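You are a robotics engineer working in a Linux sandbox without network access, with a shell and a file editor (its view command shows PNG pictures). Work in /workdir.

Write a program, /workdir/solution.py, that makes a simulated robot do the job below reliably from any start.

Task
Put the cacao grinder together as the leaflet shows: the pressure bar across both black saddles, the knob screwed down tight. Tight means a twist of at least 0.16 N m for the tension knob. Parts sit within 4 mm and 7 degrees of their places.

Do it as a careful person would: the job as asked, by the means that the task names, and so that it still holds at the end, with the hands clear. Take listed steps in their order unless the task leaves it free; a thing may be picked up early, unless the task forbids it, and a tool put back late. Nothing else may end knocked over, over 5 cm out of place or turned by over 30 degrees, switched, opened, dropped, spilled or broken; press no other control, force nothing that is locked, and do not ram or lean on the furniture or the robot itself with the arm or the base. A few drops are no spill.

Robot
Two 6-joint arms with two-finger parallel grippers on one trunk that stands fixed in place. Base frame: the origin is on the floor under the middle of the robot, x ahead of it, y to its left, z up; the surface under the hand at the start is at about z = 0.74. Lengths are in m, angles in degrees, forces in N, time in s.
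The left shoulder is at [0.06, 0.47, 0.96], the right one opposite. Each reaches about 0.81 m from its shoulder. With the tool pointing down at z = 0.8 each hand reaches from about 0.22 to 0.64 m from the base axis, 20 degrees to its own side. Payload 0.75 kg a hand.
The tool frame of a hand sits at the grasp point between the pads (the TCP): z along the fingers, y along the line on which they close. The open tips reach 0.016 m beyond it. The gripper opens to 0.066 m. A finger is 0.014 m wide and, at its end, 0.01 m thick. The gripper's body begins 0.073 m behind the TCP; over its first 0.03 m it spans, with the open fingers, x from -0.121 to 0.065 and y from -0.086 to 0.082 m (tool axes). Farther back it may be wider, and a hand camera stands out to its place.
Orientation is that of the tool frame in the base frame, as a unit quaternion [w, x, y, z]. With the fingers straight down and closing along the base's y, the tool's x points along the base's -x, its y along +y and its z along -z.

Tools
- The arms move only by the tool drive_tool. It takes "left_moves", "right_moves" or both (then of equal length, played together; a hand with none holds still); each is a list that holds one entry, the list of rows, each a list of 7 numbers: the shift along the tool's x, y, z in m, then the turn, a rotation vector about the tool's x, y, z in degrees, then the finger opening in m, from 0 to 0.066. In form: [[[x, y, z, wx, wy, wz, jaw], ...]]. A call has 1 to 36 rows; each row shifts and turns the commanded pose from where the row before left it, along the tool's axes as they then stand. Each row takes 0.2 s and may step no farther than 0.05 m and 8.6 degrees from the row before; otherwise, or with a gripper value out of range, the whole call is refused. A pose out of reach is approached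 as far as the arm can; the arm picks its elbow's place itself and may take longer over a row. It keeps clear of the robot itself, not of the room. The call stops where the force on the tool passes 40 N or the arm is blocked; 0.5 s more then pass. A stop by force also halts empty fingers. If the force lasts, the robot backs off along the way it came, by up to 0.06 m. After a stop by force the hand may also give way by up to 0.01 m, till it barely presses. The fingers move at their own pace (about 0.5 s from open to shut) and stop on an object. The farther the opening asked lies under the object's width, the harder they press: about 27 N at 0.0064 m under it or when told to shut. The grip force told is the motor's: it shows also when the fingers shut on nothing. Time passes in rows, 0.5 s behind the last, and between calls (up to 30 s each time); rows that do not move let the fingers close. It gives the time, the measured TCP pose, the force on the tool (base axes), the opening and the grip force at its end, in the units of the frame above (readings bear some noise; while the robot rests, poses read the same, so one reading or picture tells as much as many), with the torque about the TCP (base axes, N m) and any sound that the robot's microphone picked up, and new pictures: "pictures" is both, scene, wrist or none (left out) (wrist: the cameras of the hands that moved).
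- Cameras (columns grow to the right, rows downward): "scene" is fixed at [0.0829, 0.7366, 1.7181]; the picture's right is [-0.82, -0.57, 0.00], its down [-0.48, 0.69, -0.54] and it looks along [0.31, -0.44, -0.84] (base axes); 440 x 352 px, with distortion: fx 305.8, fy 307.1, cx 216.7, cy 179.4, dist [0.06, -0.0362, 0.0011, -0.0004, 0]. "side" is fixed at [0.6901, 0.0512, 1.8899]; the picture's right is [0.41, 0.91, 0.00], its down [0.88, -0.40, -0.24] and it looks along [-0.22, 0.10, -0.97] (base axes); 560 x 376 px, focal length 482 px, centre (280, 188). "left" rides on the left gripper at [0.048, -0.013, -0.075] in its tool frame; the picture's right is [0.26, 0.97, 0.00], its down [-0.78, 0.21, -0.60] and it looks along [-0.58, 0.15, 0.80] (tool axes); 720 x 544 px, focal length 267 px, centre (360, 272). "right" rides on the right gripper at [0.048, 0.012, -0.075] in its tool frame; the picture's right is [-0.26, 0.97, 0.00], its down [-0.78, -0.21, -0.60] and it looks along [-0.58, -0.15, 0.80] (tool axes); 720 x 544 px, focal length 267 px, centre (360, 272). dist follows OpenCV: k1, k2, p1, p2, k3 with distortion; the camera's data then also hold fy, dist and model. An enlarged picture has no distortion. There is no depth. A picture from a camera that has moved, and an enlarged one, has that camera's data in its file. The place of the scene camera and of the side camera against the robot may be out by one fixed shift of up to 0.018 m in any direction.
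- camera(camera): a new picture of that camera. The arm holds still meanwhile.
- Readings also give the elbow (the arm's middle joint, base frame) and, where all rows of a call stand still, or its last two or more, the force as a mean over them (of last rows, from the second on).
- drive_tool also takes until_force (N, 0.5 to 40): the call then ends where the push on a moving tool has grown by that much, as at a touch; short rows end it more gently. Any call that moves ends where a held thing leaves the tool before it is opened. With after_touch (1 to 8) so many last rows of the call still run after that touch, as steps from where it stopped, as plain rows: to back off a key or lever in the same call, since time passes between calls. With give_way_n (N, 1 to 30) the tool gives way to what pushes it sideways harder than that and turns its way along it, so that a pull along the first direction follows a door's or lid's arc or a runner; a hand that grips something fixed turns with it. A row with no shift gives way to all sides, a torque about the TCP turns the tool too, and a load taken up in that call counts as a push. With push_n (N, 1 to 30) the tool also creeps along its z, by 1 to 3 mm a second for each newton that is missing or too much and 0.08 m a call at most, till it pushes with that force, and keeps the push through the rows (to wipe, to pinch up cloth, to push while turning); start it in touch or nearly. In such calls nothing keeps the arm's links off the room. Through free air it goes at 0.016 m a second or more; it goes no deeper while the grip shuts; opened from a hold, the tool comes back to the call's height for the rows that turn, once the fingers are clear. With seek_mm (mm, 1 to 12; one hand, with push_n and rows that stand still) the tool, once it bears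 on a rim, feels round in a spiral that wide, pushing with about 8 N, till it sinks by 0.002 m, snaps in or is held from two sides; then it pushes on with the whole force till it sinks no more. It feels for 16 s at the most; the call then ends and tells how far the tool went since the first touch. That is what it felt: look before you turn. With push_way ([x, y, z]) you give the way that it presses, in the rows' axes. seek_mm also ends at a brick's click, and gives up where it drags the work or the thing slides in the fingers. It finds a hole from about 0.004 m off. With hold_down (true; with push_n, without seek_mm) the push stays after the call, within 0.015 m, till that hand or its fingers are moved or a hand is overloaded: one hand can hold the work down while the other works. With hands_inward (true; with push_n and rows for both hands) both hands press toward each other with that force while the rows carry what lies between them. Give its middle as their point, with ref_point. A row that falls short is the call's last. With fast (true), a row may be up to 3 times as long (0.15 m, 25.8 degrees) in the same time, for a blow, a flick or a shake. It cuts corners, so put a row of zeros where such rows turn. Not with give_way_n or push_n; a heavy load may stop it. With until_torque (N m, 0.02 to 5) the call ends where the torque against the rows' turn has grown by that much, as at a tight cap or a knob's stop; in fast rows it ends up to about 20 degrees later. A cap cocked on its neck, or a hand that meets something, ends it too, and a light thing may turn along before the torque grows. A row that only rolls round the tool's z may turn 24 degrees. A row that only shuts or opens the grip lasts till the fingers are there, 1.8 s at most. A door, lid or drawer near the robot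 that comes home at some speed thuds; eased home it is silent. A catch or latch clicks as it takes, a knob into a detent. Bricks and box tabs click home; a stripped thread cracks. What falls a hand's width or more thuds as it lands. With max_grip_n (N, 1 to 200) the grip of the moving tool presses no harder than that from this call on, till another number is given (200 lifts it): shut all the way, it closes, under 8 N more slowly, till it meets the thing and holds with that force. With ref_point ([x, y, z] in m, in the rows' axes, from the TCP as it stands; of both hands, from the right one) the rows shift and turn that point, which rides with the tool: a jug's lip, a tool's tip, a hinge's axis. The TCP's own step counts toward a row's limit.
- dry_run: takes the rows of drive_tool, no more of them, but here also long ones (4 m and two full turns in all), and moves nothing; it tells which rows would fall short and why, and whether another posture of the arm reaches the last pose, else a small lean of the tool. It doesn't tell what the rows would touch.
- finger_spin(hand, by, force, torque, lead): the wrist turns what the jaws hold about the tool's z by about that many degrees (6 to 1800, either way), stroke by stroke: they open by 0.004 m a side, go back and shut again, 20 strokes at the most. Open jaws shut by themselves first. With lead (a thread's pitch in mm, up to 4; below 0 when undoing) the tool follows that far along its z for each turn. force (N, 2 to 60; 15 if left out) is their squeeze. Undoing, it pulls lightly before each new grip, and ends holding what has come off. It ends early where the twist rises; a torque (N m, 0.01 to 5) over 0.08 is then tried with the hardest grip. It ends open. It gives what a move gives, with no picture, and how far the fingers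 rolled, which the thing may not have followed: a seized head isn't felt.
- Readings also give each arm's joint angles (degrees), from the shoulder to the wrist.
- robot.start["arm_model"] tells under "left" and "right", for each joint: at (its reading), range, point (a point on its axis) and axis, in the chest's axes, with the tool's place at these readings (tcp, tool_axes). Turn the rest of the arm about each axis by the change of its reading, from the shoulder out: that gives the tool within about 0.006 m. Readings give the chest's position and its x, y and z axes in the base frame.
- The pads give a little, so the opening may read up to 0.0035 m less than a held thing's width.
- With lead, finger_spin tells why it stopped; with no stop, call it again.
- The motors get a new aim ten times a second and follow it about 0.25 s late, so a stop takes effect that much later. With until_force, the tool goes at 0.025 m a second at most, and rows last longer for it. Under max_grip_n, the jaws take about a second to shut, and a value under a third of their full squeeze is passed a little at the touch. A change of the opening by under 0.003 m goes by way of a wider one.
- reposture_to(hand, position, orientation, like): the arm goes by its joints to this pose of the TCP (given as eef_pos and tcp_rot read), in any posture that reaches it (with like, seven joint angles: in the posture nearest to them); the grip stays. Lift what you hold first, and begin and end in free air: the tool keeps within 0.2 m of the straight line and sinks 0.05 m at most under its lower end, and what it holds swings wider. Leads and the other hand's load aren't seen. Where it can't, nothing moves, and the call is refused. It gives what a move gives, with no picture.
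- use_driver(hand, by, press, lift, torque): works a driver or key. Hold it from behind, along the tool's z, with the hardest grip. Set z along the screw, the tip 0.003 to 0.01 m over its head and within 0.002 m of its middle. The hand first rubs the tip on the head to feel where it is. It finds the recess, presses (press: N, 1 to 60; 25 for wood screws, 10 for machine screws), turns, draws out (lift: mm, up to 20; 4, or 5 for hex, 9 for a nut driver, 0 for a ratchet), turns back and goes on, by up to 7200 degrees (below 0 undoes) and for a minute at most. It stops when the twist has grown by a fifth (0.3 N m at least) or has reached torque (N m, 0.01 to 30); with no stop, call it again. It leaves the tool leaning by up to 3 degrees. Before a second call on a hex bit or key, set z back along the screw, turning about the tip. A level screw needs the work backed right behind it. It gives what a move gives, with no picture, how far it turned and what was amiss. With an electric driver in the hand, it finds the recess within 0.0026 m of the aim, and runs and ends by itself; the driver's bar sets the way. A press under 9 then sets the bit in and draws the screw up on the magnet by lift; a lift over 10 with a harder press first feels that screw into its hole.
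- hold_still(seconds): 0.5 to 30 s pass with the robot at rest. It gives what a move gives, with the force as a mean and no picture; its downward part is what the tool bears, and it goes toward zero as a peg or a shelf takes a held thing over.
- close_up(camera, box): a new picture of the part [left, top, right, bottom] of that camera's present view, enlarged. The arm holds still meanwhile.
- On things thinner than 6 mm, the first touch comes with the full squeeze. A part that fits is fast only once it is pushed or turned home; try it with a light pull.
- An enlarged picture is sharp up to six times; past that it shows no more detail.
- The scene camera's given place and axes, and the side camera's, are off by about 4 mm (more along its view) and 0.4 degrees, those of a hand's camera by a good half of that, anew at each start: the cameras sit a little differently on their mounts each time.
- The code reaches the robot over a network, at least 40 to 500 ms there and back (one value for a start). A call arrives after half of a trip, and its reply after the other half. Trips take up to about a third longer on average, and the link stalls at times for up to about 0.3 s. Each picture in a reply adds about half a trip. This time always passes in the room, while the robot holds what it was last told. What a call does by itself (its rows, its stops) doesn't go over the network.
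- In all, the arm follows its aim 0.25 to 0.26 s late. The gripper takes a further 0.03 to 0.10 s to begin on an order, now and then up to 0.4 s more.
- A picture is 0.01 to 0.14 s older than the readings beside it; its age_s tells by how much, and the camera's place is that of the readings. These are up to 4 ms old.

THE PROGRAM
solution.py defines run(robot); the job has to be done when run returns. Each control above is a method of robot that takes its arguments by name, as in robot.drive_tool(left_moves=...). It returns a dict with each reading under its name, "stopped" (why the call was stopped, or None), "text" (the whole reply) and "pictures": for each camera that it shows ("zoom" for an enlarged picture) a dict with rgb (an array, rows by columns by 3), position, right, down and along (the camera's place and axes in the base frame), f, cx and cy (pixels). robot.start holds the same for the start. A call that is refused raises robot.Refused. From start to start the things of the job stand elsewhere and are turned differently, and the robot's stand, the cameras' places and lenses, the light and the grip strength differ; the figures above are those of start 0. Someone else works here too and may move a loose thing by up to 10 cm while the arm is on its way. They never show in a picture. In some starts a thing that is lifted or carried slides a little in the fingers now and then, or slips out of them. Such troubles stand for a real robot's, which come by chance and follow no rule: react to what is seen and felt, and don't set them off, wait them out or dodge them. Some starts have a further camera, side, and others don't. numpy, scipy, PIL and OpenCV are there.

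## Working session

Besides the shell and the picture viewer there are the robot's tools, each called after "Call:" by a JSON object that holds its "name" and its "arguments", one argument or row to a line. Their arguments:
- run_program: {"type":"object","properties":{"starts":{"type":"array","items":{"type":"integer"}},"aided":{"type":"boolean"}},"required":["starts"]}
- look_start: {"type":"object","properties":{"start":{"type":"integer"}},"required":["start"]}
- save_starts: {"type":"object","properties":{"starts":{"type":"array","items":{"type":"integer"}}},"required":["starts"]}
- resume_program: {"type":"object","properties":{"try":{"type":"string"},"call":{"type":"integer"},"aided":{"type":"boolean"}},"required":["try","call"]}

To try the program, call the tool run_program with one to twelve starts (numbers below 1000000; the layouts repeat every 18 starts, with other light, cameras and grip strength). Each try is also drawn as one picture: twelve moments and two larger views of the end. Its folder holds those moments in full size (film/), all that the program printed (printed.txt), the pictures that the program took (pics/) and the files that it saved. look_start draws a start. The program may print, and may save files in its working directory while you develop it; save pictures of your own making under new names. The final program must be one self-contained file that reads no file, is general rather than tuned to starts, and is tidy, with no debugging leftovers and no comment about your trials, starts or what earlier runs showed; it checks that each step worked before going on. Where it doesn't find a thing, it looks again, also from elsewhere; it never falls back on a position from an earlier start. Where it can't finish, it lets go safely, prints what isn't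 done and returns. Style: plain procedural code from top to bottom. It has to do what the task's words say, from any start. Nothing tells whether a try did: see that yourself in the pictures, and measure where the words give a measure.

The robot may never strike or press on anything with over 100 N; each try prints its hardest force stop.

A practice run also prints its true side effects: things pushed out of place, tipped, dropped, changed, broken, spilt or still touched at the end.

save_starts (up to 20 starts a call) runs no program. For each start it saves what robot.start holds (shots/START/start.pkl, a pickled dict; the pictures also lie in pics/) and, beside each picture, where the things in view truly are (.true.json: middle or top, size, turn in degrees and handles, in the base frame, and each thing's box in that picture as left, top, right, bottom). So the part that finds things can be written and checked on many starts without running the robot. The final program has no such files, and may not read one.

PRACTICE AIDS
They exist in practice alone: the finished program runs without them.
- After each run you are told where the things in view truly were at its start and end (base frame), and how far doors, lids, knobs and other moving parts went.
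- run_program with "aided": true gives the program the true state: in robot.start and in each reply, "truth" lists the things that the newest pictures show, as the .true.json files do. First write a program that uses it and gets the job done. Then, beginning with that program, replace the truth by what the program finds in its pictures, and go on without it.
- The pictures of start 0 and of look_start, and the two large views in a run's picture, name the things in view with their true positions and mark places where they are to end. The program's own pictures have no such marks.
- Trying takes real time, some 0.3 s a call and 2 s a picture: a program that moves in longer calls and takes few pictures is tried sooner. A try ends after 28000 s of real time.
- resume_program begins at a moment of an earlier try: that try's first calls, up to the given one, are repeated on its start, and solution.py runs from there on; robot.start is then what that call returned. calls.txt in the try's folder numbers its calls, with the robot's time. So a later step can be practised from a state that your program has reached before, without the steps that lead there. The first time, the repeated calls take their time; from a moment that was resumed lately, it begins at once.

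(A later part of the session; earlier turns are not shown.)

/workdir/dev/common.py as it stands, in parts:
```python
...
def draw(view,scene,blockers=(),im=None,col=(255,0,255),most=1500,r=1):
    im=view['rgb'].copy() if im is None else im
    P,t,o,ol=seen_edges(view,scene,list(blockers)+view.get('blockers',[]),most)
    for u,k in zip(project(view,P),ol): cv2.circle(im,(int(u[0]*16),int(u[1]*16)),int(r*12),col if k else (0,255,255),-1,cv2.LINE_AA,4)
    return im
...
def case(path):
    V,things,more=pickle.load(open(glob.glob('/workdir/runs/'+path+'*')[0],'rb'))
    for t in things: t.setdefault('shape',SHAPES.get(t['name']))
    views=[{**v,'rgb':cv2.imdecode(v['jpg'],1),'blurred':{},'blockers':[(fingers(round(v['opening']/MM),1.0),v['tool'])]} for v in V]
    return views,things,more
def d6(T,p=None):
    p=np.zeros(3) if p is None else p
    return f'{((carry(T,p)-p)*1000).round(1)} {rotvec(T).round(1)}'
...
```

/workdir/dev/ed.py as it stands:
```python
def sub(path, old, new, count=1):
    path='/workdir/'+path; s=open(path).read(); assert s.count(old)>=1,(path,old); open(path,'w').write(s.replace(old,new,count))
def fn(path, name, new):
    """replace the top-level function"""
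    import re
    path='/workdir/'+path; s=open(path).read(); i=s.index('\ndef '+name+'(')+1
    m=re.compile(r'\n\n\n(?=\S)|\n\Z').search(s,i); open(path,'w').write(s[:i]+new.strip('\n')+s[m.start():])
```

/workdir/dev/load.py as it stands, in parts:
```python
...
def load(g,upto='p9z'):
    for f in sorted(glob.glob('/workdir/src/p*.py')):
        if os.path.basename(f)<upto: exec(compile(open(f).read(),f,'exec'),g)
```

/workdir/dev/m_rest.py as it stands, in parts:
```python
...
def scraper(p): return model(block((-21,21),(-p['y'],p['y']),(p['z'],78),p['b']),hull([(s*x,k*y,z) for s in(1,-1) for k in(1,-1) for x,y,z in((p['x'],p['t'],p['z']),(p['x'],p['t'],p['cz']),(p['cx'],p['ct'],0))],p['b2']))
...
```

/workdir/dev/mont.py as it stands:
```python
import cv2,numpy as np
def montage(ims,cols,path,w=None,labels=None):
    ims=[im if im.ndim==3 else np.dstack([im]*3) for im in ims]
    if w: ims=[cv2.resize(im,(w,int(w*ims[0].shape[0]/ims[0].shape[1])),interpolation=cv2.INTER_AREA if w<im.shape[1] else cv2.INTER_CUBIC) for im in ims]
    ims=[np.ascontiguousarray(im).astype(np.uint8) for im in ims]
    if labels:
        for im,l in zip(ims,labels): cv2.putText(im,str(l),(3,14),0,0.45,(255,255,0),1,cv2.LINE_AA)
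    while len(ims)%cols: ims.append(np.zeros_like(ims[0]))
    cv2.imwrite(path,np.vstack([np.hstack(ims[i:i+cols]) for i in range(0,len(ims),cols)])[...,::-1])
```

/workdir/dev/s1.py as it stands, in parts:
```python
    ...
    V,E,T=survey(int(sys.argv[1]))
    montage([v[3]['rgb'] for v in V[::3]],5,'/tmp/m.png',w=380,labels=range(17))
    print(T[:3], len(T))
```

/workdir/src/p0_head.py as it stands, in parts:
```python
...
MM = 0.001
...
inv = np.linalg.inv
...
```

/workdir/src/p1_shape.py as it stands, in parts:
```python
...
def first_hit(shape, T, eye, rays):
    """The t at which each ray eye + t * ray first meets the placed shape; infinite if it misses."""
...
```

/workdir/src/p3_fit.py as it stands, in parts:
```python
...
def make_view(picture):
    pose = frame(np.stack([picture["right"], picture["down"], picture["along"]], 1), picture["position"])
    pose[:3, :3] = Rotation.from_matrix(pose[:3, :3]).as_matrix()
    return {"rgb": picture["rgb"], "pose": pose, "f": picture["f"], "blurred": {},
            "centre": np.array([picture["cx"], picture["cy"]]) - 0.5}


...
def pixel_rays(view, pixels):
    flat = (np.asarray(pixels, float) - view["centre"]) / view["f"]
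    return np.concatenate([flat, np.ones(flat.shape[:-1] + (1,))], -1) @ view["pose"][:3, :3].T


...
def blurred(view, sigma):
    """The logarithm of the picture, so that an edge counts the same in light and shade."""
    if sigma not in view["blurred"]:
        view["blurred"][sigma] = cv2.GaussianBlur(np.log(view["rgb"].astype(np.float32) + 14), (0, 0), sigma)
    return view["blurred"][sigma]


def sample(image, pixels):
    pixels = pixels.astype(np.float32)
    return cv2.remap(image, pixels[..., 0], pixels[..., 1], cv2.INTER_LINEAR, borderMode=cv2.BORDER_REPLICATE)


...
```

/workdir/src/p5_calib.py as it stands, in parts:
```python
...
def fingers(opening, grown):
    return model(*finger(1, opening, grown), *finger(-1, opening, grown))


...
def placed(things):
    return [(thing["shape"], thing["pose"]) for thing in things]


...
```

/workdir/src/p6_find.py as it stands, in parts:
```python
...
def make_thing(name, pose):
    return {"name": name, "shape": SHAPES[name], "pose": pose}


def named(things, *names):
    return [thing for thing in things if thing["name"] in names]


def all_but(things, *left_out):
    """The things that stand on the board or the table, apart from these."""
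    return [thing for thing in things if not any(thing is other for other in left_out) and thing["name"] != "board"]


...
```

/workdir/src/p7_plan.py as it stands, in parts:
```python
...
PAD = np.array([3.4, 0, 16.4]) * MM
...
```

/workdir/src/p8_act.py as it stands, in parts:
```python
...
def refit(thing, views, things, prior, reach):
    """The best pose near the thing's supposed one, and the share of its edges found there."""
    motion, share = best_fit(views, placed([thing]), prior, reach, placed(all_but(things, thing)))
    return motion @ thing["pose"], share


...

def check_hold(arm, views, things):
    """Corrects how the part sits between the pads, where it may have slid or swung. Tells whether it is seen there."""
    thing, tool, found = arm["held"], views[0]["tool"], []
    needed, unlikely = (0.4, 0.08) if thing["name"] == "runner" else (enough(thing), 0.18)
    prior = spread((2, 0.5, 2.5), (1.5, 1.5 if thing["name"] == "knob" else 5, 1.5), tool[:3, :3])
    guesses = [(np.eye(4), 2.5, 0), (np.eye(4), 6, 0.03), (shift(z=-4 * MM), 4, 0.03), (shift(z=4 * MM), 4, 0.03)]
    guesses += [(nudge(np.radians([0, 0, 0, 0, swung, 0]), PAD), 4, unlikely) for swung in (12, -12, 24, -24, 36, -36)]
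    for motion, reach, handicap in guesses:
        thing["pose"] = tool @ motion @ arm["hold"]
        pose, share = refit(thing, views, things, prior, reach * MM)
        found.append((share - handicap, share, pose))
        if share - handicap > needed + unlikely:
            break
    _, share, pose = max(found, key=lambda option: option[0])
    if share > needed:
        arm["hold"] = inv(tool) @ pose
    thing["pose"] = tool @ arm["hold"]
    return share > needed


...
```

```bash
cd /workdir; grep -n "def dump_case" -A14 dev/harness.py; sed -n 51,108p src/p3_fit.py; sed -n 212,222p src/p3_fit.py; ls runs/0[45]*/cases/*hold_scraper.pkl | grep -v 058_start120 | wc -l; grep -n "^def colour\|^def .*colour\|^def .*tint\|^def .*red\|^COLOUR\|^def enough" -A8 src/*.py | cut -d- -f3- | head -90; ls runs/058_start120/ov | grep -E "^(0?462|0?487)"
```

```text
34:def dump_case(tag,views,things,**more):
35-    os.makedirs('cases',exist_ok=True)
36-    V=[{'jpg':cv2.imencode('.png',v['rgb'])[1],**{k:v[k] for k in('pose','f','centre','tool','opening','q','torque')},'hand':v['arm']['hand']} for v in views]
37-    pickle.dump((V,[strip(t) for t in things],more),open(f'cases/{CALLS[0]:03d}_{tag}.pkl','wb'))
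38-@wrap('refit')
39-def _(real,thing,views,things,prior,reach):
40-    pose,share=real(thing,views,things,prior,reach)
41-    log('  refit',thing['name'],d6(pose@inv(thing['pose']),middle(thing)),round(share,2)); return pose,share
42-@wrap('fit_lying')
43-def _(real,*a):
44-    r=real(*a); LAST['share']=r[0]; return r
45-@wrap('check_lying')
46-def _(real,thing,views,things):
47-    dump_case('lying_'+thing['name'],views,things,index=[t is thing for t in things].index(True))
48-    T=thing['pose']; r=real(thing,views,things)
def seen_edges(view, scene, blockers, most):
    """The scene's edge samples that the view shows: points, tangents, outward ways, and which are outlines."""
    eye, rows = view["pose"][:3, 3], []
    for shape, T in scene:
        edges = shape["edges"]
        sight = unit(carry(inv(T), eye) - edges[:, :3])
        front1, front2 = (sight * edges[:, 6:9]).sum(1) > 0, (sight * edges[:, 9:12]).sum(1) > 0
        keep = (front1 != front2) | (front1 & front2 & (edges[:, 13] == 0))
        keep &= in_picture(view, project(view, carry(T, edges[:, :3])), 5)
        edges, sight, outline = edges[keep], sight[keep], (front1 != front2)[keep]
        n1, n2, bevel = edges[:, 6:9], edges[:, 9:12], edges[:, 12:13]
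        across = np.cross(edges[:, 3:6], sight)
        weight = norm(across, axis=1) * edges[:, 14]
        across = unit(across) * np.sign((across * (n1 + n2)).sum(1))[:, None]
        outward = np.where(outline[:, None], across, unit(n1 + n2))
        points = edges[:, :3] + bevel * (outward - (n1 + n2) / (1 + (n1 * n2).sum(1))[:, None])
        rows.append(np.column_stack([carry(T, points), edges[:, 3:6] @ T[:3, :3].T, outward @ T[:3, :3].T, outline,
                                     weight / norm(carry(T, points) - eye, axis=1),
                                     carry(T, edges[:, :3] + 0.3 * MM * unit(n1 + n2))]))
    rows = np.vstack(rows)
    for limit, things in ((3 * most, list(scene) + list(blockers)), (most, ())):
        if len(rows) > limit:
            total = np.cumsum(rows[:, 10])
            rows = rows[np.unique(np.searchsorted(total, (np.arange(limit) + 0.5) / limit * total[-1]))]
            rows[:, 10] = 1
        for shape, T in in_the_way(things, eye, rows[:, 11:]):
            rows = rows[first_hit(shape, T, eye, rows[:, 11:] - eye) > 1]
    return rows[:, :3], rows[:, 3:6], rows[:, 6:9], rows[:, 9] > 0


def image_normals(view, points, tangents):
    pixels = project(view, points)
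    along = unit(project(view, points + 1e-4 * tangents) - pixels)
    return pixels, np.stack([-along[:, 1], along[:, 0]], 1)


def find_edges(view, pixels, normals, reach):
    """The three clearest edges within reach pixels of each point along its normal: offsets and strengths.

    An edge counts only if one of its sides is smooth, which rules out the speckles of stone."""
    stride = 1 if reach < 12 else 2 if reach < 30 else 4
    image = blurred(view, 0.8 * stride)
    steps = np.arange(-int(reach / stride) - 9, int(reach / stride) + 10) * stride
    line = pixels[:, None] + steps[:, None] * normals[:, None]
    along = np.stack([normals[:, 1], -normals[:, 0]], 1)[:, None] * (1.5 + stride)
    strips = np.stack([sample(image, line + k * along) for k in (-1, 0, 1)])
    slopes = strips[:, :, 2:] - strips[:, :, :-2]
    mean = slopes.mean(0)
    strength = np.sqrt((mean ** 2).mean(2)) - 0.7 * np.sqrt(((slopes - mean) ** 2).mean((0, 3)))
    unrest = cv2.blur(np.sqrt((slopes ** 2).mean((0, 3))), (5, 1))
    left, mid, right = strength[:, 7:-9], strength[:, 8:-8], strength[:, 9:-7]
    peak = np.maximum(mid - 0.9 * np.minimum(unrest[:, 2:-14], unrest[:, 14:-2]), 0)
    peak *= (mid >= left) & (mid > right) & in_picture(view, line[:, 9:-9], 1)
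    offsets = steps[9:-9] + stride * np.clip(0.5 * (left - right) / np.minimum(left - 2 * mid + right, -1e-9), -1, 1)
    best = np.argsort(-peak, 1)[:, :3]
    peak = np.take_along_axis(peak, best, 1)
    return np.take_along_axis(offsets, best, 1), peak ** 2 / (peak ** 2 + 0.055 ** 2)

def best_fit(views, scene, prior, reach, blockers):
    """The better of two fits, from where the scene is and from where it slides best: the motion and the share."""
    starts = [np.eye(4)] + [slide for _, slide in slide_search(views[0], scene, 2 * reach, blockers)]
    return max((fit(views, scene, prior, reach, blockers, start)[:2] for start in starts), key=lambda found: found[1])
172
src/p3_fit.py:28:def blurred(view, sigma):
    """The logarithm of the picture, so that an edge counts the same in light and shade."""
    if sigma not in view["blurred"]:
        view["blurred"][sigma] = cv2.GaussianBlur(np.log(view["rgb"].astype(np.float32) + 14), (0, 0), sigma)
    return view["blurred"][sigma]


def sample(image, pixels):
    pixels = pixels.astype(np.float32)

src/p6_find.py:102:def balance_colours(arm, views):
    """Keeps how the two big surfaces, the grey table and the green board, look to this arm's camera."""
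    arm["grey"], arm["vivid"] = 0, 1
    seen = np.vstack([image[valid & (GRID[..., 0] > 0.3)] for image, valid in (from_above(view, TABLE) for view in views)])
    green = seen[:, 1] > np.mean(np.percentile(seen[:, 1], [25, 92]))
    arm["grey"] = np.median(seen[~green], axis=0)
    arm["vivid"] = np.r_[1, [np.median(seen[green, 1]) - arm["grey"][1]] * 2]



src/p6_find.py:342:def covered(spot, things, margin=4 * MM):
    return any(cv2.pointPolygonTest(cv2.convexHull(np.float32(carry(T, shape["corners"])[:, :2])),
                                    spot[:2].tolist(), True) > -margin for shape, T in placed(things))


src/p6_find.py:347:def kinds_by_colour(spot, views, things):
    """The kinds whose colour shows around the spot."""
    patch = spot + 3 * MM * np.array([[(x, y, 1) for x in range(-3, 4) for y in range(-3, 4)]])
    seen = [tones(view, project(view, patch))[0] for view in clear_views(views, spot + UP * 0.005, 0.01, things, 3)]
    seen = np.vstack(seen) if seen else np.full((1, 3), np.inf)
    return [name for name, (low, high, _) in LOOKS.items()
            if ((seen + 0.15 > low) & (seen - 0.15 < high)).all(1).mean() > 0.08]


src/p6_find.py:356:def has_its_colour(thing, views, others, margin=0.0):
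    look, (low, high, _) = look_of(thing, views, others), LOOKS[thing["name"]]
    grainy = look[3] > 0.06 - margin
    return (look[:3] + margin > low).all() and (look[:3] - margin < high).all() and (grainy or thing["name"] not in GRAINY)


def try_kind(name, spot, views, board, things, least=0.38, leaning=False, step=15):
    """The thing of this kind that lies at the spot, if one fits there in shape and colour; else None."""
    share, T = identify(name, spot, 0.006 + SHAPES[name]["reach"], views, board, things, leaning, step)

src/p6_find.py:408:def enough(thing):
    """The share of its edges that must be found for a thing to count as seen."""
    return {"runner": 0.25, "spring": 0.3, "bar": 0.34}.get(thing["name"], 0.42)


def overlap(thing, other):
    """Whether the two take up the same room, by a good part of the smaller one."""
    small, big = sorted((thing, other), key=lambda one: one["shape"]["reach"])
    points = carry(inv(big["pose"]) @ small["pose"], (small["shape"]["corners"] + small["shape"]["middle"]) / 2)
462_36_hold_scraper.jpg
487_40_hold_scraper.jpg
```

```bash
cd /workdir; sed -n 40,80p dev/common.py; grep -n "^def tones" -A8 src/*.py | cut -d- -f3-;  grep -n "^def first_hit" -A16 src/*.py | cut -d- -f3-; grep -n "^def place_view" -A10 src/*.py | cut -d- -f3-; grep -n "^def take_picture" -A22 src/*.py | cut -d- -f3-; grep -n '"scraper": (' src/p6*.py; grep -n "^PAD" src/*.py; grep -n "^def model" -A12 src/*.py | cut -d- -f3-
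```

```text
    for h in arms: arms[h]['errors']=E[h]
    for t,T in zip(things,P): t['pose']=T
    for v in views: place_view(v)
    return arms,views,things

def small_truth(s,things):
    T0=big_truth(s); A=np.array([t['pose'][:2,3] for t in T0]); B=np.array([t['pose'][:2,3] for t in things[:3]])
    a,b=A-A.mean(0),B-B.mean(0); th=np.degrees(np.arctan2((a[:,0]*b[:,1]-a[:,1]*b[:,0]).sum(),(a*b).sum())); R=rot(z=th)
    M=frame(R,np.r_[B.mean(0),0]-R@np.r_[A.mean(0),0])
    return [(t['name'].split()[-1],carry(M,t['centre']),t) for t in truth(s) if t['name'].split()[-1] in('ring','seat','spring','knob','runner','saddle','scraper','bar','holder','rest')]

def layout(s):
    E,P=pickle.load(open(f'/workdir/dev/cal/{s}.pkl','rb'))
    arms=[{'hand':h,'side':1 if h=='left' else -1,'errors':E[h],'load':0.0} for h in('left','right')]
    things=[{'name':n,'pose':T,'shape':sh or SHAPES[n]} for n,T,sh in pickle.load(open(f'/workdir/dev/cal/things{s}.pkl','rb'))]
    TR=small_truth(s,things); b=named(things,'board')[0]
    things=[x for x in things if x['name'] not in('spring','runner') or min(norm(middle(x)-c) for n,c,t in TR if n==x['name'])<0.012]
    for n,c,t in TR:
        if min([norm(middle(x)-c) for x in named(things,n)],default=9)>0.015:
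            R=rot(z=t['yaw'])@(rot(y=90) if n=='runner' else np.eye(3)); things.append(make_thing(n,frame(R,c-R@SHAPES[n]['middle'])))
    for x in things:
        if x['name'] in GRIPS and x['name'] not in('drum','cradle'):
            sh=x['shape']; R=x['pose'][:3,:3]; N=ConvexHull(sh['corners']).equations[:,:3]@R.T; n=N[N[:,2].argmin()]
            if n[2]<-0.99: R=swing(n,-UP)@R
            low=carry(x['pose'],sh['corners']); sf=surface_at(b,low[low[:,2].argmin()])
            if abs(low[:,2].min()-sf)<0.005: x['pose']=resting(sh,R,middle(x),sf)
            if x['name']=='bar': x['pose']=resting(sh,swing(R[:,2],UP*np.sign(R[2,2]))@R,middle(x),surface_at(b,middle(x)))
            low=carry(x['pose'],sh['corners']); x['pose']=shift(z=max(0,(surface_at(b,low)-low[:,2]).max()))@x['pose']
    return arms,things

def case(path):
    V,things,more=pickle.load(open(glob.glob('/workdir/runs/'+path+'*')[0],'rb'))
    for t in things: t.setdefault('shape',SHAPES.get(t['name']))
    views=[{**v,'rgb':cv2.imdecode(v['jpg'],1),'blurred':{},'blockers':[(fingers(round(v['opening']/MM),1.0),v['tool'])]} for v in V]
    return views,things,more
def d6(T,p=None):
    p=np.zeros(3) if p is None else p
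    return f'{((carry(T,p)-p)*1000).round(1)} {rotvec(T).round(1)}'
def rectify(view,T,z,xs,ys,px=0.1):
    X,Y=np.meshgrid(np.arange(*xs,px),np.arange(*ys,px)); P=carry(T,np.dstack([X,Y,0*X+z])*MM); u=project(view,P).astype(np.float32)
    im=cv2.remap(view['rgb'],u[...,0],u[...,1],cv2.INTER_CUBIC)
src/p6_find.py:75:def tones(view, pixels):
    """Brightness, greenness and warmth at these pixels; the table has (0, 0, 0) and the board a greenness of 1."""
    return (sample(blurred(view, 0.8), pixels) @ TONES - view["arm"]["grey"]) / view["arm"]["vivid"]


def from_above(view, height, things=()):
    """The picture's tones laid out at this height, and where they are valid."""
    points = np.dstack([GRID, np.broadcast_to(height, GRID.shape[:2])])
    sight = view["pose"][:3, 3] - points
src/p1_shape.py:126:def first_hit(shape, T, eye, rays):
    """The t at which each ray eye + t * ray first meets the placed shape; infinite if it misses."""
    eye, rays = carry(inv(T), eye), rays @ T[:3, :3]
    hit = np.full(len(rays), np.inf)
    sight = shape["middle"] - eye
    near = np.flatnonzero(sight @ sight - (unit(rays) @ sight) ** 2 < shape["reach"] ** 2)
    for solid in shape["solids"] if len(near) else ():
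        enter, leave = ray_span(solid, eye, rays[near])
        if solid["hole"]:
            hole_in, hole_out = ray_span(solid["hole"], eye, rays[near])
            enter = np.where((hole_in <= enter) & (hole_out > enter), hole_out, enter)
        hit[near] = np.minimum(hit[near], np.where((enter < leave) & (leave > 0), enter, np.inf))
    return hit
src/p5_calib.py:14:def place_view(view):
    """Sets the pose of a hand camera's view from its arm's calibration."""
    view["tool"] = tool_pose(view["arm"], view["q"], view["torque"])
    view["pose"] = view["tool"] @ camera_mount(view["arm"])
    view["blockers"] = [(fingers(round(view["opening"] / MM), 1.0), view["tool"])]
    return view


def hand_view(arm, picture):
    return place_view({**make_view(picture), "arm": arm, "q": arm["q"], "opening": arm["opening"],
                       "torque": gravity_torque(arm, arm["q"])})
src/p8_act.py:121:def take_picture(arm, points=None):
    """A view from where the hand rests, enlarged around the points if there are any."""
    size = np.array(arm["lens"]["rgb"].shape[1::-1])
    box = np.r_[0, 0, size]
    if points is not None:
        pixels = project({**arm["lens"], "pose": tool_pose(arm) @ camera_mount(arm)}, points).clip(0, size)
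        half = size / 2 * np.clip(((np.ptp(pixels, axis=0) + 40) / size).max(), 1 / 6, 1)
        centre = np.clip((pixels.min(0) + pixels.max(0)) / 2, half, size - half)
        box = np.r_[centre - half, centre + half]
    return enlarged(arm, box)


def corners_of(thing):
    return carry(thing["pose"], thing["shape"]["corners"])


def refit(thing, views, things, prior, reach):
    """The best pose near the thing's supposed one, and the share of its edges found there."""
    motion, share = best_fit(views, placed([thing]), prior, reach, placed(all_but(things, thing)))
    return motion @ thing["pose"], share


def check_lying(thing, views, things):
294:    "scraper": ((-1.2, -3, 3.5), (0.5, -0.9, 10), 2), "seat": ((-1.2, 1.1, 3.5), (0.6, 3.5, 11), 2),
src/p7_plan.py:149:PAD = np.array([3.4, 0, 16.4]) * MM
src/p1_shape.py:92:def model(*solids, creases=()):
    """Joins solids, dropping the edges that lie buried or in a seam; creases are further edges to look for."""
    edges = list(creases)
    for solid in solids:
        own = solid["edges"]
        keep = np.ones(len(own), bool)
        for other in solids:
            if other is not solid:
                for n1, n2 in ((own[:, 6:9], own[:, 9:12]), (own[:, 9:12], own[:, 6:9])):
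                    keep &= depth_inside(other, own[:, :3] + 0.2 * MM * n1 - 0.1 * MM * n2) < 0
        edges.append(own[keep])
    corners = np.vstack([solid["corners"] for solid in solids])
    corners = corners[ConvexHull(corners).vertices]
```

View /workdir/runs/058_start120/ov/462_36_hold_scraper.jpg

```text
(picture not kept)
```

```bash
cd /workdir; sed -n 18,22p src/p3_fit.py; cat > dev/red_test.py <<'E'
from common import *
def red_overlap(thing, view, things):
    height, width = view["rgb"].shape[:2]
    pixels = np.stack(np.meshgrid(np.arange(3, width, 7), np.arange(3, height, 7)), -1)
    colours = sample(blurred(view, 0.8), pixels).reshape(-1, 3)
    eye, rays = view["pose"][:3, 3], pixel_rays(view, pixels.reshape(-1, 2))
    red = colours[:, 0] - colours[:, 1] > 0.42
    covered = np.isfinite(first_hit(thing["shape"], thing["pose"], eye, rays))
    clear = np.ones(len(rays), bool)
    for shape, T in view["blockers"]:
        clear &= np.isinf(first_hit(shape, T, eye, rays))
    for shape, T in placed(named(all_but(things, thing), "scraper")):
        clear &= covered | np.isinf(first_hit(shape, T, eye, rays))
    return (red & covered & clear).sum() / max(((red | covered) & clear).sum(), 1)
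fs=sorted(f[len('/workdir/runs/'):] for f in glob.glob('/workdir/runs/0[45]*/cases/*hold_scraper.pkl') if '058_start120' not in f)
fs=['058_start120/cases/462_hold_scraper.pkl','058_start120/cases/487_hold_scraper.pkl']+fs[::-1]
k=int(sys.argv[1]); t0=time.time()
for f in fs[k::2]:
    if time.time()-t0>75: break
    V,things,more=case(f); th=things[more['index']]; arm={'held':th,'hold':more['hold']}
    th['pose']=V[0]['tool']@more['hold']; before=red_overlap(th,V[0],things)
    r=check_hold(arm,V,things)
    print(f[:24],r,'iou %.3f -> %.3f'%(before,red_overlap(th,V[0],things)),d6(arm['hold']@inv(more['hold']),PAD),flush=True)
E
cd dev; (python red_test.py 0 > /tmp/r0.txt 2>&1 &  python red_test.py 1 > /tmp/r1.txt 2>&1; wait); cat /tmp/r0.txt /tmp/r1.txt | wc -l; cat /tmp/r0.txt /tmp/r1.txt | sort -k6,6n | awk 'NR<=45 || NR%10==0'
```

```text
def pixel_rays(view, pixels):
    flat = (np.asarray(pixels, float) - view["centre"]) / view["f"]
    return np.concatenate([flat, np.ones(flat.shape[:-1] + (1,))], -1) @ view["pose"][:3, :3].T


174
054_start116/cases/785_h False iou 0.227 -> 0.227 [0. 0. 0.] [-0.  0.  0.]
052_start124/cases/219_h False iou 0.445 -> 0.445 [-0. -0.  0.] [0. 0. 0.]
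047_start80/cases/550_ho False iou 0.465 -> 0.465 [-0.  0. -0.] [-0. -0. -0.]
046_start76/cases/625_ho False iou 0.522 -> 0.522 [ 0.  0. -0.] [-0.  0.  0.]
048_start88/cases/815_ho False iou 0.531 -> 0.531 [-0.  0.  0.] [ 0. -0.  0.]
054_start112/cases/605_h False iou 0.574 -> 0.574 [ 0. -0.  0.] [ 0. -0.  0.]
052_start124/cases/226_h True iou 0.459 -> 0.578 [-4.8 -1.5  2.6] [-0.4  2.3 -0.7]
046_start86/cases/600_ho False iou 0.668 -> 0.668 [ 0. -0.  0.] [ 0.  0. -0.]
052_start124/cases/233_h True iou 0.595 -> 0.668 [-3.5 -0.   5.6] [0.1 1.7 0.9]
058_start120/cases/487_h True iou 0.733 -> 0.734 [-0.1  0.1  0.2] [0.3 0.2 0.3]
058_start120/cases/462_h True iou 0.860 -> 0.739 [-0.2 -0.1  4. ] [ 0.4 14.8 -0.3]
050_start104/cases/1010_ True iou 0.817 -> 0.831 [-0.2 -0.4  1.4] [0.  0.2 0. ]
040_start37/cases/647_ho False iou 0.856 -> 0.856 [-0.  0. -0.] [0. 0. 0.]
046_start75/cases/609_ho True iou 0.843 -> 0.888 [-2.5 -0.1  2.1] [-0.2  0.  -0.1]
040_start32/cases/583_ho True iou 0.896 -> 0.890 [-0.2  0.5  1.2] [ 1.3 -0.6 -0.7]
040_start32/cases/571_ho True iou 0.862 -> 0.894 [ 0.8  0.4 -3. ] [-0.6 -0.4  1.2]
053_start111/cases/664_h True iou 0.864 -> 0.907 [ 2.5  0.3 -0.9] [ 0.3  1.7 -0.1]
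040_start50/cases/593_ho True iou 0.800 -> 0.908 [-0.8 -0.8  0.8] [ 0.2 -0.6 -0.2]
045_start57/cases/635_ho True iou 0.886 -> 0.913 [-1.3 -0.3  1.4] [-0.4 -0.2 -0.1]
047_start81/cases/618_ho True iou 0.857 -> 0.914 [-0.6  0.  -1.1] [ 0.8  0.1 -0.3]
040_start32/cases/623_ho True iou 0.856 -> 0.915 [ 2.2  0.3 -0.4] [ 0.6  0.6 -0.5]
040_start50/cases/622_ho True iou 0.750 -> 0.915 [-2.  -0.8 -1.2] [ 0.3 -0.5  0. ]
048_start88/cases/844_ho True iou 0.876 -> 0.918 [-0.7 -0.3 -0.6] [ 0.4  0.2 -0.4]
048_start89/cases/677_ho True iou 0.833 -> 0.922 [-0.5  0.  -0.7] [1.  2.4 0.2]
058_start125/cases/580_h True iou 0.664 -> 0.925 [ 1.1 -0.4  1.4] [-0.5 11.1 -0.3]
046_start75/cases/568_ho True iou 0.877 -> 0.928 [-0.7  0.  -1. ] [-0.4 -0.2  0. ]
047_start80/cases/513_ho True iou 0.849 -> 0.930 [-1.   0.3 -1.3] [0.8 0.2 0.6]
048_start88/cases/772_ho True iou 0.920 -> 0.931 [-0.1  0.  -0.8] [0.6 0.3 0.1]
050_start104/cases/1040_ True iou 0.945 -> 0.933 [-0.1 -0.4 -2.6] [ 0.2  1.1 -0.2]
054_start116/cases/739_h True iou 0.901 -> 0.940 [-0.2  0.2 -1.5] [ 0.6 -0.1 -0.2]
045_start64/cases/718_ho True iou 0.943 -> 0.941 [ 0.9  0.1 -2.4] [ 1.  -0.9  0.4]
051_start108/cases/515_h True iou 0.917 -> 0.942 [-0.3 -0.1 -0.6] [-0.   0.3  0.6]
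053_start114/cases/556_h True iou 0.819 -> 0.943 [-1.7  0.  -0.8] [-0.  -0.1  0.1]
051_start107/cases/573_h True iou 0.767 -> 0.945 [-2.7 -0.4 -0.6] [-1.3 -0.3 -0.4]
054_start113/cases/649_h True iou 0.940 -> 0.946 [ 0.2 -0.1 -0.7] [-0.5  0.4 -0.4]
040_start36/cases/455_ho True iou 0.897 -> 0.949 [-0.1  1.1 -2. ] [ 0.1  0.3 -0.2]
045_start57/cases/665_ho True iou 0.873 -> 0.949 [-1.6 -0.3 -0.3] [ 0.1  1.4 -0.1]
051_start107/cases/656_h True iou 0.919 -> 0.949 [ 1.2  0.1 -0.9] [ 0.9  0.6 -0.5]
054_start113/cases/573_h True iou 0.734 -> 0.950 [-3.4  0.6 -0.7] [ 1.4 -0.5  0.5]
050_start104/cases/720_h True iou 0.907 -> 0.952 [-1.2 -0.3 -2.4] [-0.2 -0.7 -0.3]
054_start117/cases/607_h True iou 0.892 -> 0.952 [-1.   0.1 -0.4] [-0.4  0.1 -0.2]
048_start72/cases/514_ho True iou 0.916 -> 0.953 [-0.6 -0.1 -0.7] [0.1 0.3 0.2]
051_start107/cases/620_h True iou 0.954 -> 0.953 [ 0.9  0.3 -0.4] [-0.1  0.4 -0.1]
048_start72/cases/472_ho True iou 0.829 -> 0.954 [-1.6 -0.  -0.6] [ 0.7 -1.2  0.8]
047_start80/cases/625_ho True iou 0.942 -> 0.955 [-0.1  0.3 -0.8] [-0.1  0.2  0. ]
047_start83/cases/663_ho True iou 0.857 -> 0.957 [-1.7 -0.2 -1. ] [-0.1 -0.2  0.1]
053_start115/cases/582_h True iou 0.854 -> 0.959 [-1.4 -0.3 -0.8] [-0.7  0.1 -0.8]
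045_start59/cases/697_ho True iou 0.905 -> 0.962 [-0.7 -0.1 -0.7] [-0.6 -0.   0.1]
051_start122/cases/671_h True iou 0.933 -> 0.963 [ 0.1 -0.1 -0.9] [1.4 0.8 0.6]
048_start73/cases/600_ho True iou 0.876 -> 0.965 [-1.1  0.1 -0.4] [-0.2 -0.9 -0.7]
054_start109/cases/704_h True iou 0.905 -> 0.966 [-0.8  0.  -0.5] [ 0.6  0.  -0.5]
046_start76/cases/667_ho True iou 0.842 -> 0.968 [-4.5 -0.1  3.9] [ 0.4  1.2 -0.5]
051_start106/cases/706_h True iou 0.976 -> 0.971 [0.7 0.  0.5] [-0.2 -0.4  0. ]
047_start84/cases/453_ho True iou 0.898 -> 0.975 [1.4 0.3 0.9] [-1.1  0.7  0.6]
048_start73/cases/566_ho True iou 0.964 -> 0.979 [ 0.9 -0.   0.3] [-1.1  0.  -0.5]
048_start73/cases/692_ho True iou 0.960 -> 0.982 [-0.8 -0.2 -0.3] [ 0.9  2.3 -0.2]
048_start87/cases/576_ho True iou 0.989 -> 0.986 [-0.3  0.1  0.1] [-0.3  1.   0.1]
045_start64/cases/694_ho True iou 0.967 -> 0.990 [ 0.1  0.5 -1. ] [-0.4 -1.5  0.2]
```

```bash
cd /workdir; python - <<'E'
import sys; sys.path.insert(0,'dev')
from ed import sub
sub('src/p8_act.py','''def check_hold(arm, views, things):
''','''def red_overlap(scraper, view, things):
    """How well the scraper's outline agrees with the red in the view: the area they share over that which they span."""
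    height, width = view["rgb"].shape[:2]
    pixels = np.stack(np.meshgrid(np.arange(3, width, 7), np.arange(3, height, 7)), -1)
    colours = sample(blurred(view, 0.8), pixels).reshape(-1, 3)
    eye, rays = view["pose"][:3, 3], pixel_rays(view, pixels.reshape(-1, 2))
    red, inside = colours[:, 0] - colours[:, 1] > 0.42, np.isfinite(first_hit(scraper["shape"], scraper["pose"], eye, rays))
    counts = red | inside
    for shape, T in view["blockers"]:
        counts &= np.isinf(first_hit(shape, T, eye, rays))
    for shape, T in placed(named(all_but(things, scraper), "scraper")):
        counts &= inside | np.isinf(first_hit(shape, T, eye, rays))
    return (red & inside & counts).sum() / max(counts.sum(), 1)


def check_hold(arm, views, things):
''')
sub('src/p8_act.py','''        pose, share = refit(thing, views, things, prior, reach * MM)
        found.append((share - handicap, share, pose))
''','''        thing["pose"], share = refit(thing, views, things, prior, reach * MM)
        if thing["name"] == "scraper":
            share -= 2.5 * max(0.9 - red_overlap(thing, views[0], things), 0)
        found.append((share - handicap, share, thing["pose"]))
''')
E
cat > dev/red_test2.py <<'E'
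from common import *
fs=sorted(f[len('/workdir/runs/'):] for f in glob.glob('/workdir/runs/0[45]*/cases/*hold_scraper.pkl') if '058_start120' not in f)
fs=['058_start120/cases/462_hold_scraper.pkl','058_start120/cases/487_hold_scraper.pkl']+fs[::-1]
k=int(sys.argv[1])
for f in fs[k::2]:
    V,things,more=case(f); th=things[more['index']]; arm={'held':th,'hold':more['hold']}
    th['pose']=V[0]['tool']@more['hold']; before=red_overlap(th,V[0],things)
    r=check_hold(arm,V,things)
    print(f[:24],r,'iou %.3f -> %.3f'%(before,red_overlap(th,V[0],things)),d6(arm['hold']@inv(more['hold']),PAD),flush=True)
E
cd dev; (python red_test2.py 0 > /tmp/s0.txt 2>&1 &  python red_test2.py 1 > /tmp/s1.txt 2>&1; wait); diff /tmp/r0.txt /tmp/s0.txt; diff /tmp/r1.txt /tmp/s1.txt; grep -n "check_hold" ../src/*.py; grep -n "^def make_view" -A6 ../src/p3_fit.py
```

```text
1c1
< 058_start120/cases/462_h True iou 0.860 -> 0.739 [-0.2 -0.1  4. ] [ 0.4 14.8 -0.3]
---
> 058_start120/cases/462_h True iou 0.860 -> 0.901 [-1.8  0.6  3.7] [ 0.7 -0.  -0.2]
29c29
< 052_start124/cases/226_h True iou 0.459 -> 0.578 [-4.8 -1.5  2.6] [-0.4  2.3 -0.7]
---
> 052_start124/cases/226_h False iou 0.459 -> 0.459 [-0. -0.  0.] [0. 0. 0.]
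87c87
< 040_start32/cases/571_ho True iou 0.862 -> 0.894 [ 0.8  0.4 -3. ] [-0.6 -0.4  1.2]
---
> 040_start32/cases/571_ho True iou 0.862 -> 0.905 [ 0.3  0.9 -1.1] [ 0.7 -1.2  0.5]
1c1
< 058_start120/cases/487_h True iou 0.733 -> 0.734 [-0.1  0.1  0.2] [0.3 0.2 0.3]
---
> 058_start120/cases/487_h True iou 0.733 -> 0.973 [ 0.9  0.1 -4. ] [ -0.5 -11.    0.1]
28c28
< 052_start124/cases/233_h True iou 0.595 -> 0.668 [-3.5 -0.   5.6] [0.1 1.7 0.9]
---
> 052_start124/cases/233_h False iou 0.595 -> 0.595 [-0. -0.  0.] [ 0. -0.  0.]
86c86
< 040_start32/cases/583_ho True iou 0.896 -> 0.890 [-0.2  0.5  1.2] [ 1.3 -0.6 -0.7]
---
> 040_start32/cases/583_ho True iou 0.896 -> 0.915 [ 0.9 -0.1 -3.2] [-0.4 -3.  -0.1]
../src/p8_act.py:171:def check_hold(arm, views, things):
../src/p8_act.py:447:    if not check_hold(arm, views, things) and plan["final"] and thing["name"] != "drum":
6:def make_view(picture):
7-    pose = frame(np.stack([picture["right"], picture["down"], picture["along"]], 1), picture["position"])
8-    pose[:3, :3] = Rotation.from_matrix(pose[:3, :3]).as_matrix()
9-    return {"rgb": picture["rgb"], "pose": pose, "f": picture["f"], "blurred": {},
10-            "centre": np.array([picture["cx"], picture["cy"]]) - 0.5}
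11-
12-
```

```bash
cd /workdir/dev; cat > red_test3.py <<'E'
from common import *
import re
L=[l for l in open('/tmp/s0.txt').read().split('\n')+open('/tmp/s1.txt').read().split('\n') if l]
L.sort(key=lambda l:float(l.split()[5]))
ims=[]
for l in L[:14]:
    p=l.split()[0]; p=re.match(r'(.*cases/\d+_)',p).group(1)+'hold_scraper'
    V,things,more=case(p); th=things[more['index']]; arm={'held':th,'hold':more['hold']}
    check_hold(arm,V,things); v=V[0]; b=blurred(v,0.8); im=v['rgb'].copy()
    cs,_=cv2.findContours((b[...,0]-b[...,1]>0.42).astype(np.uint8),cv2.RETR_LIST,cv2.CHAIN_APPROX_NONE); cv2.drawContours(im,cs,-1,(255,255,0),2)
    im=draw(v,placed([th]),im=im,col=(0,255,255),r=3); cv2.putText(im,l[:11]+l[24:50],(5,30),0,0.9,(255,255,255),2); ims.append(im)
# start 211
holds=[]
for f in sorted(glob.glob('/workdir/runs/05*/cases/*hold_scraper.pkl')):
    if '058_start120' in f and '462' not in f: continue
    V,things,more=pickle.load(open(f,'rb'))
    if V[0]['hand']=='left': holds.append((more['hold'],inv(V[0]['tool'])@V[0]['pose'],V[0]['opening']))
real=red_overlap
for n in ('579',):
    j=json.load(open(f'/workdir/runs/059_start211/pics/{n}_zoom.json')); j['rgb']=cv2.imread(f'/workdir/runs/059_start211/pics/{n}_zoom.png')[...,::-1].copy()
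    res=[]
    for h,m,o in holds:
        v=make_view(j); v['tool']=v['pose']@inv(m); v['blockers']=[(fingers(round(o/MM),1.0),v['tool'])]
        th=make_thing('scraper',v['tool']@h); res.append((real(th,v,[th]),h,v))
    res.sort(key=lambda r:-r[0])
    for k,(i0,h,v) in enumerate(res[:10]):
        out=[]
        for mode in (0,1):
            globals()['red_overlap']=real if mode else (lambda *a:1)
            th=make_thing('scraper',v['tool']@h); arm={'held':th,'hold':h}; r=check_hold(arm,[v],[th]); out.append((r,round(real(th,v,[th]),3),d6(arm['hold']@inv(h),PAD)))
            if k==0: ims.append(draw(v,placed([th]),col=(0,255,255),r=3))
        print(n,round(i0,3),out)
ims=[cv2.resize(i,(480,362)) for i in ims]
while len(ims)%4: ims.append(0*ims[0])
cv2.imwrite('/tmp/m.png',np.vstack([np.hstack(ims[i:i+4]) for i in range(0,len(ims),4)])[...,::-1])
E
python red_test3.py
```

```text
579 0.87 [(np.True_, np.float64(0.963), '[ 1.  -0.3 -2.8] [0.  3.9 0.1]'), (np.True_, np.float64(0.963), '[ 1.  -0.3 -2.8] [0.  3.9 0.1]')]
579 0.87 [(np.True_, np.float64(0.919), '[-3.6 -0.2  8.2] [-0.9  1.6 -0.5]'), (np.True_, np.float64(0.919), '[-3.6 -0.2  8.2] [-0.9  1.6 -0.5]')]
579 0.862 [(np.False_, np.float64(0.862), '[-0.  0.  0.] [-0. -0. -0.]'), (np.False_, np.float64(0.862), '[-0.  0.  0.] [-0. -0. -0.]')]
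579 0.854 [(np.True_, np.float64(0.889), '[-0.3  0.2 -1.2] [0.8 0.5 0.3]'), (np.True_, np.float64(0.889), '[-0.3  0.2 -1.2] [0.8 0.5 0.3]')]
579 0.841 [(np.True_, np.float64(0.888), '[ 0.1  0.3 -2.3] [1.1 1.4 0.4]'), (np.True_, np.float64(0.888), '[ 0.1  0.3 -2.3] [1.1 1.4 0.4]')]
579 0.837 [(np.False_, np.float64(0.837), '[0. 0. 0.] [-0.  0. -0.]'), (np.False_, np.float64(0.837), '[0. 0. 0.] [-0.  0. -0.]')]
579 0.831 [(np.True_, np.float64(0.961), '[ 0.8 -0.  -5.5] [-0.2  3.7 -0.2]'), (np.True_, np.float64(0.961), '[ 0.8 -0.  -5.5] [-0.2  3.7 -0.2]')]
579 0.828 [(np.True_, np.float64(0.959), '[ 0.7 -0.2 -4.8] [0.5 4.2 0.1]'), (np.True_, np.float64(0.959), '[ 0.7 -0.2 -4.8] [0.5 4.2 0.1]')]
579 0.817 [(np.True_, np.float64(0.947), '[-1.5  0.2  0.4] [0.6 3.1 0.5]'), (np.True_, np.float64(0.947), '[-1.5  0.2  0.4] [0.6 3.1 0.5]')]
579 0.816 [(np.True_, np.float64(0.882), '[-1.1  0.2 -0.5] [1.5 1.1 0.9]'), (np.True_, np.float64(0.882), '[-1.1  0.2 -0.5] [1.5 1.1 0.9]')]
```

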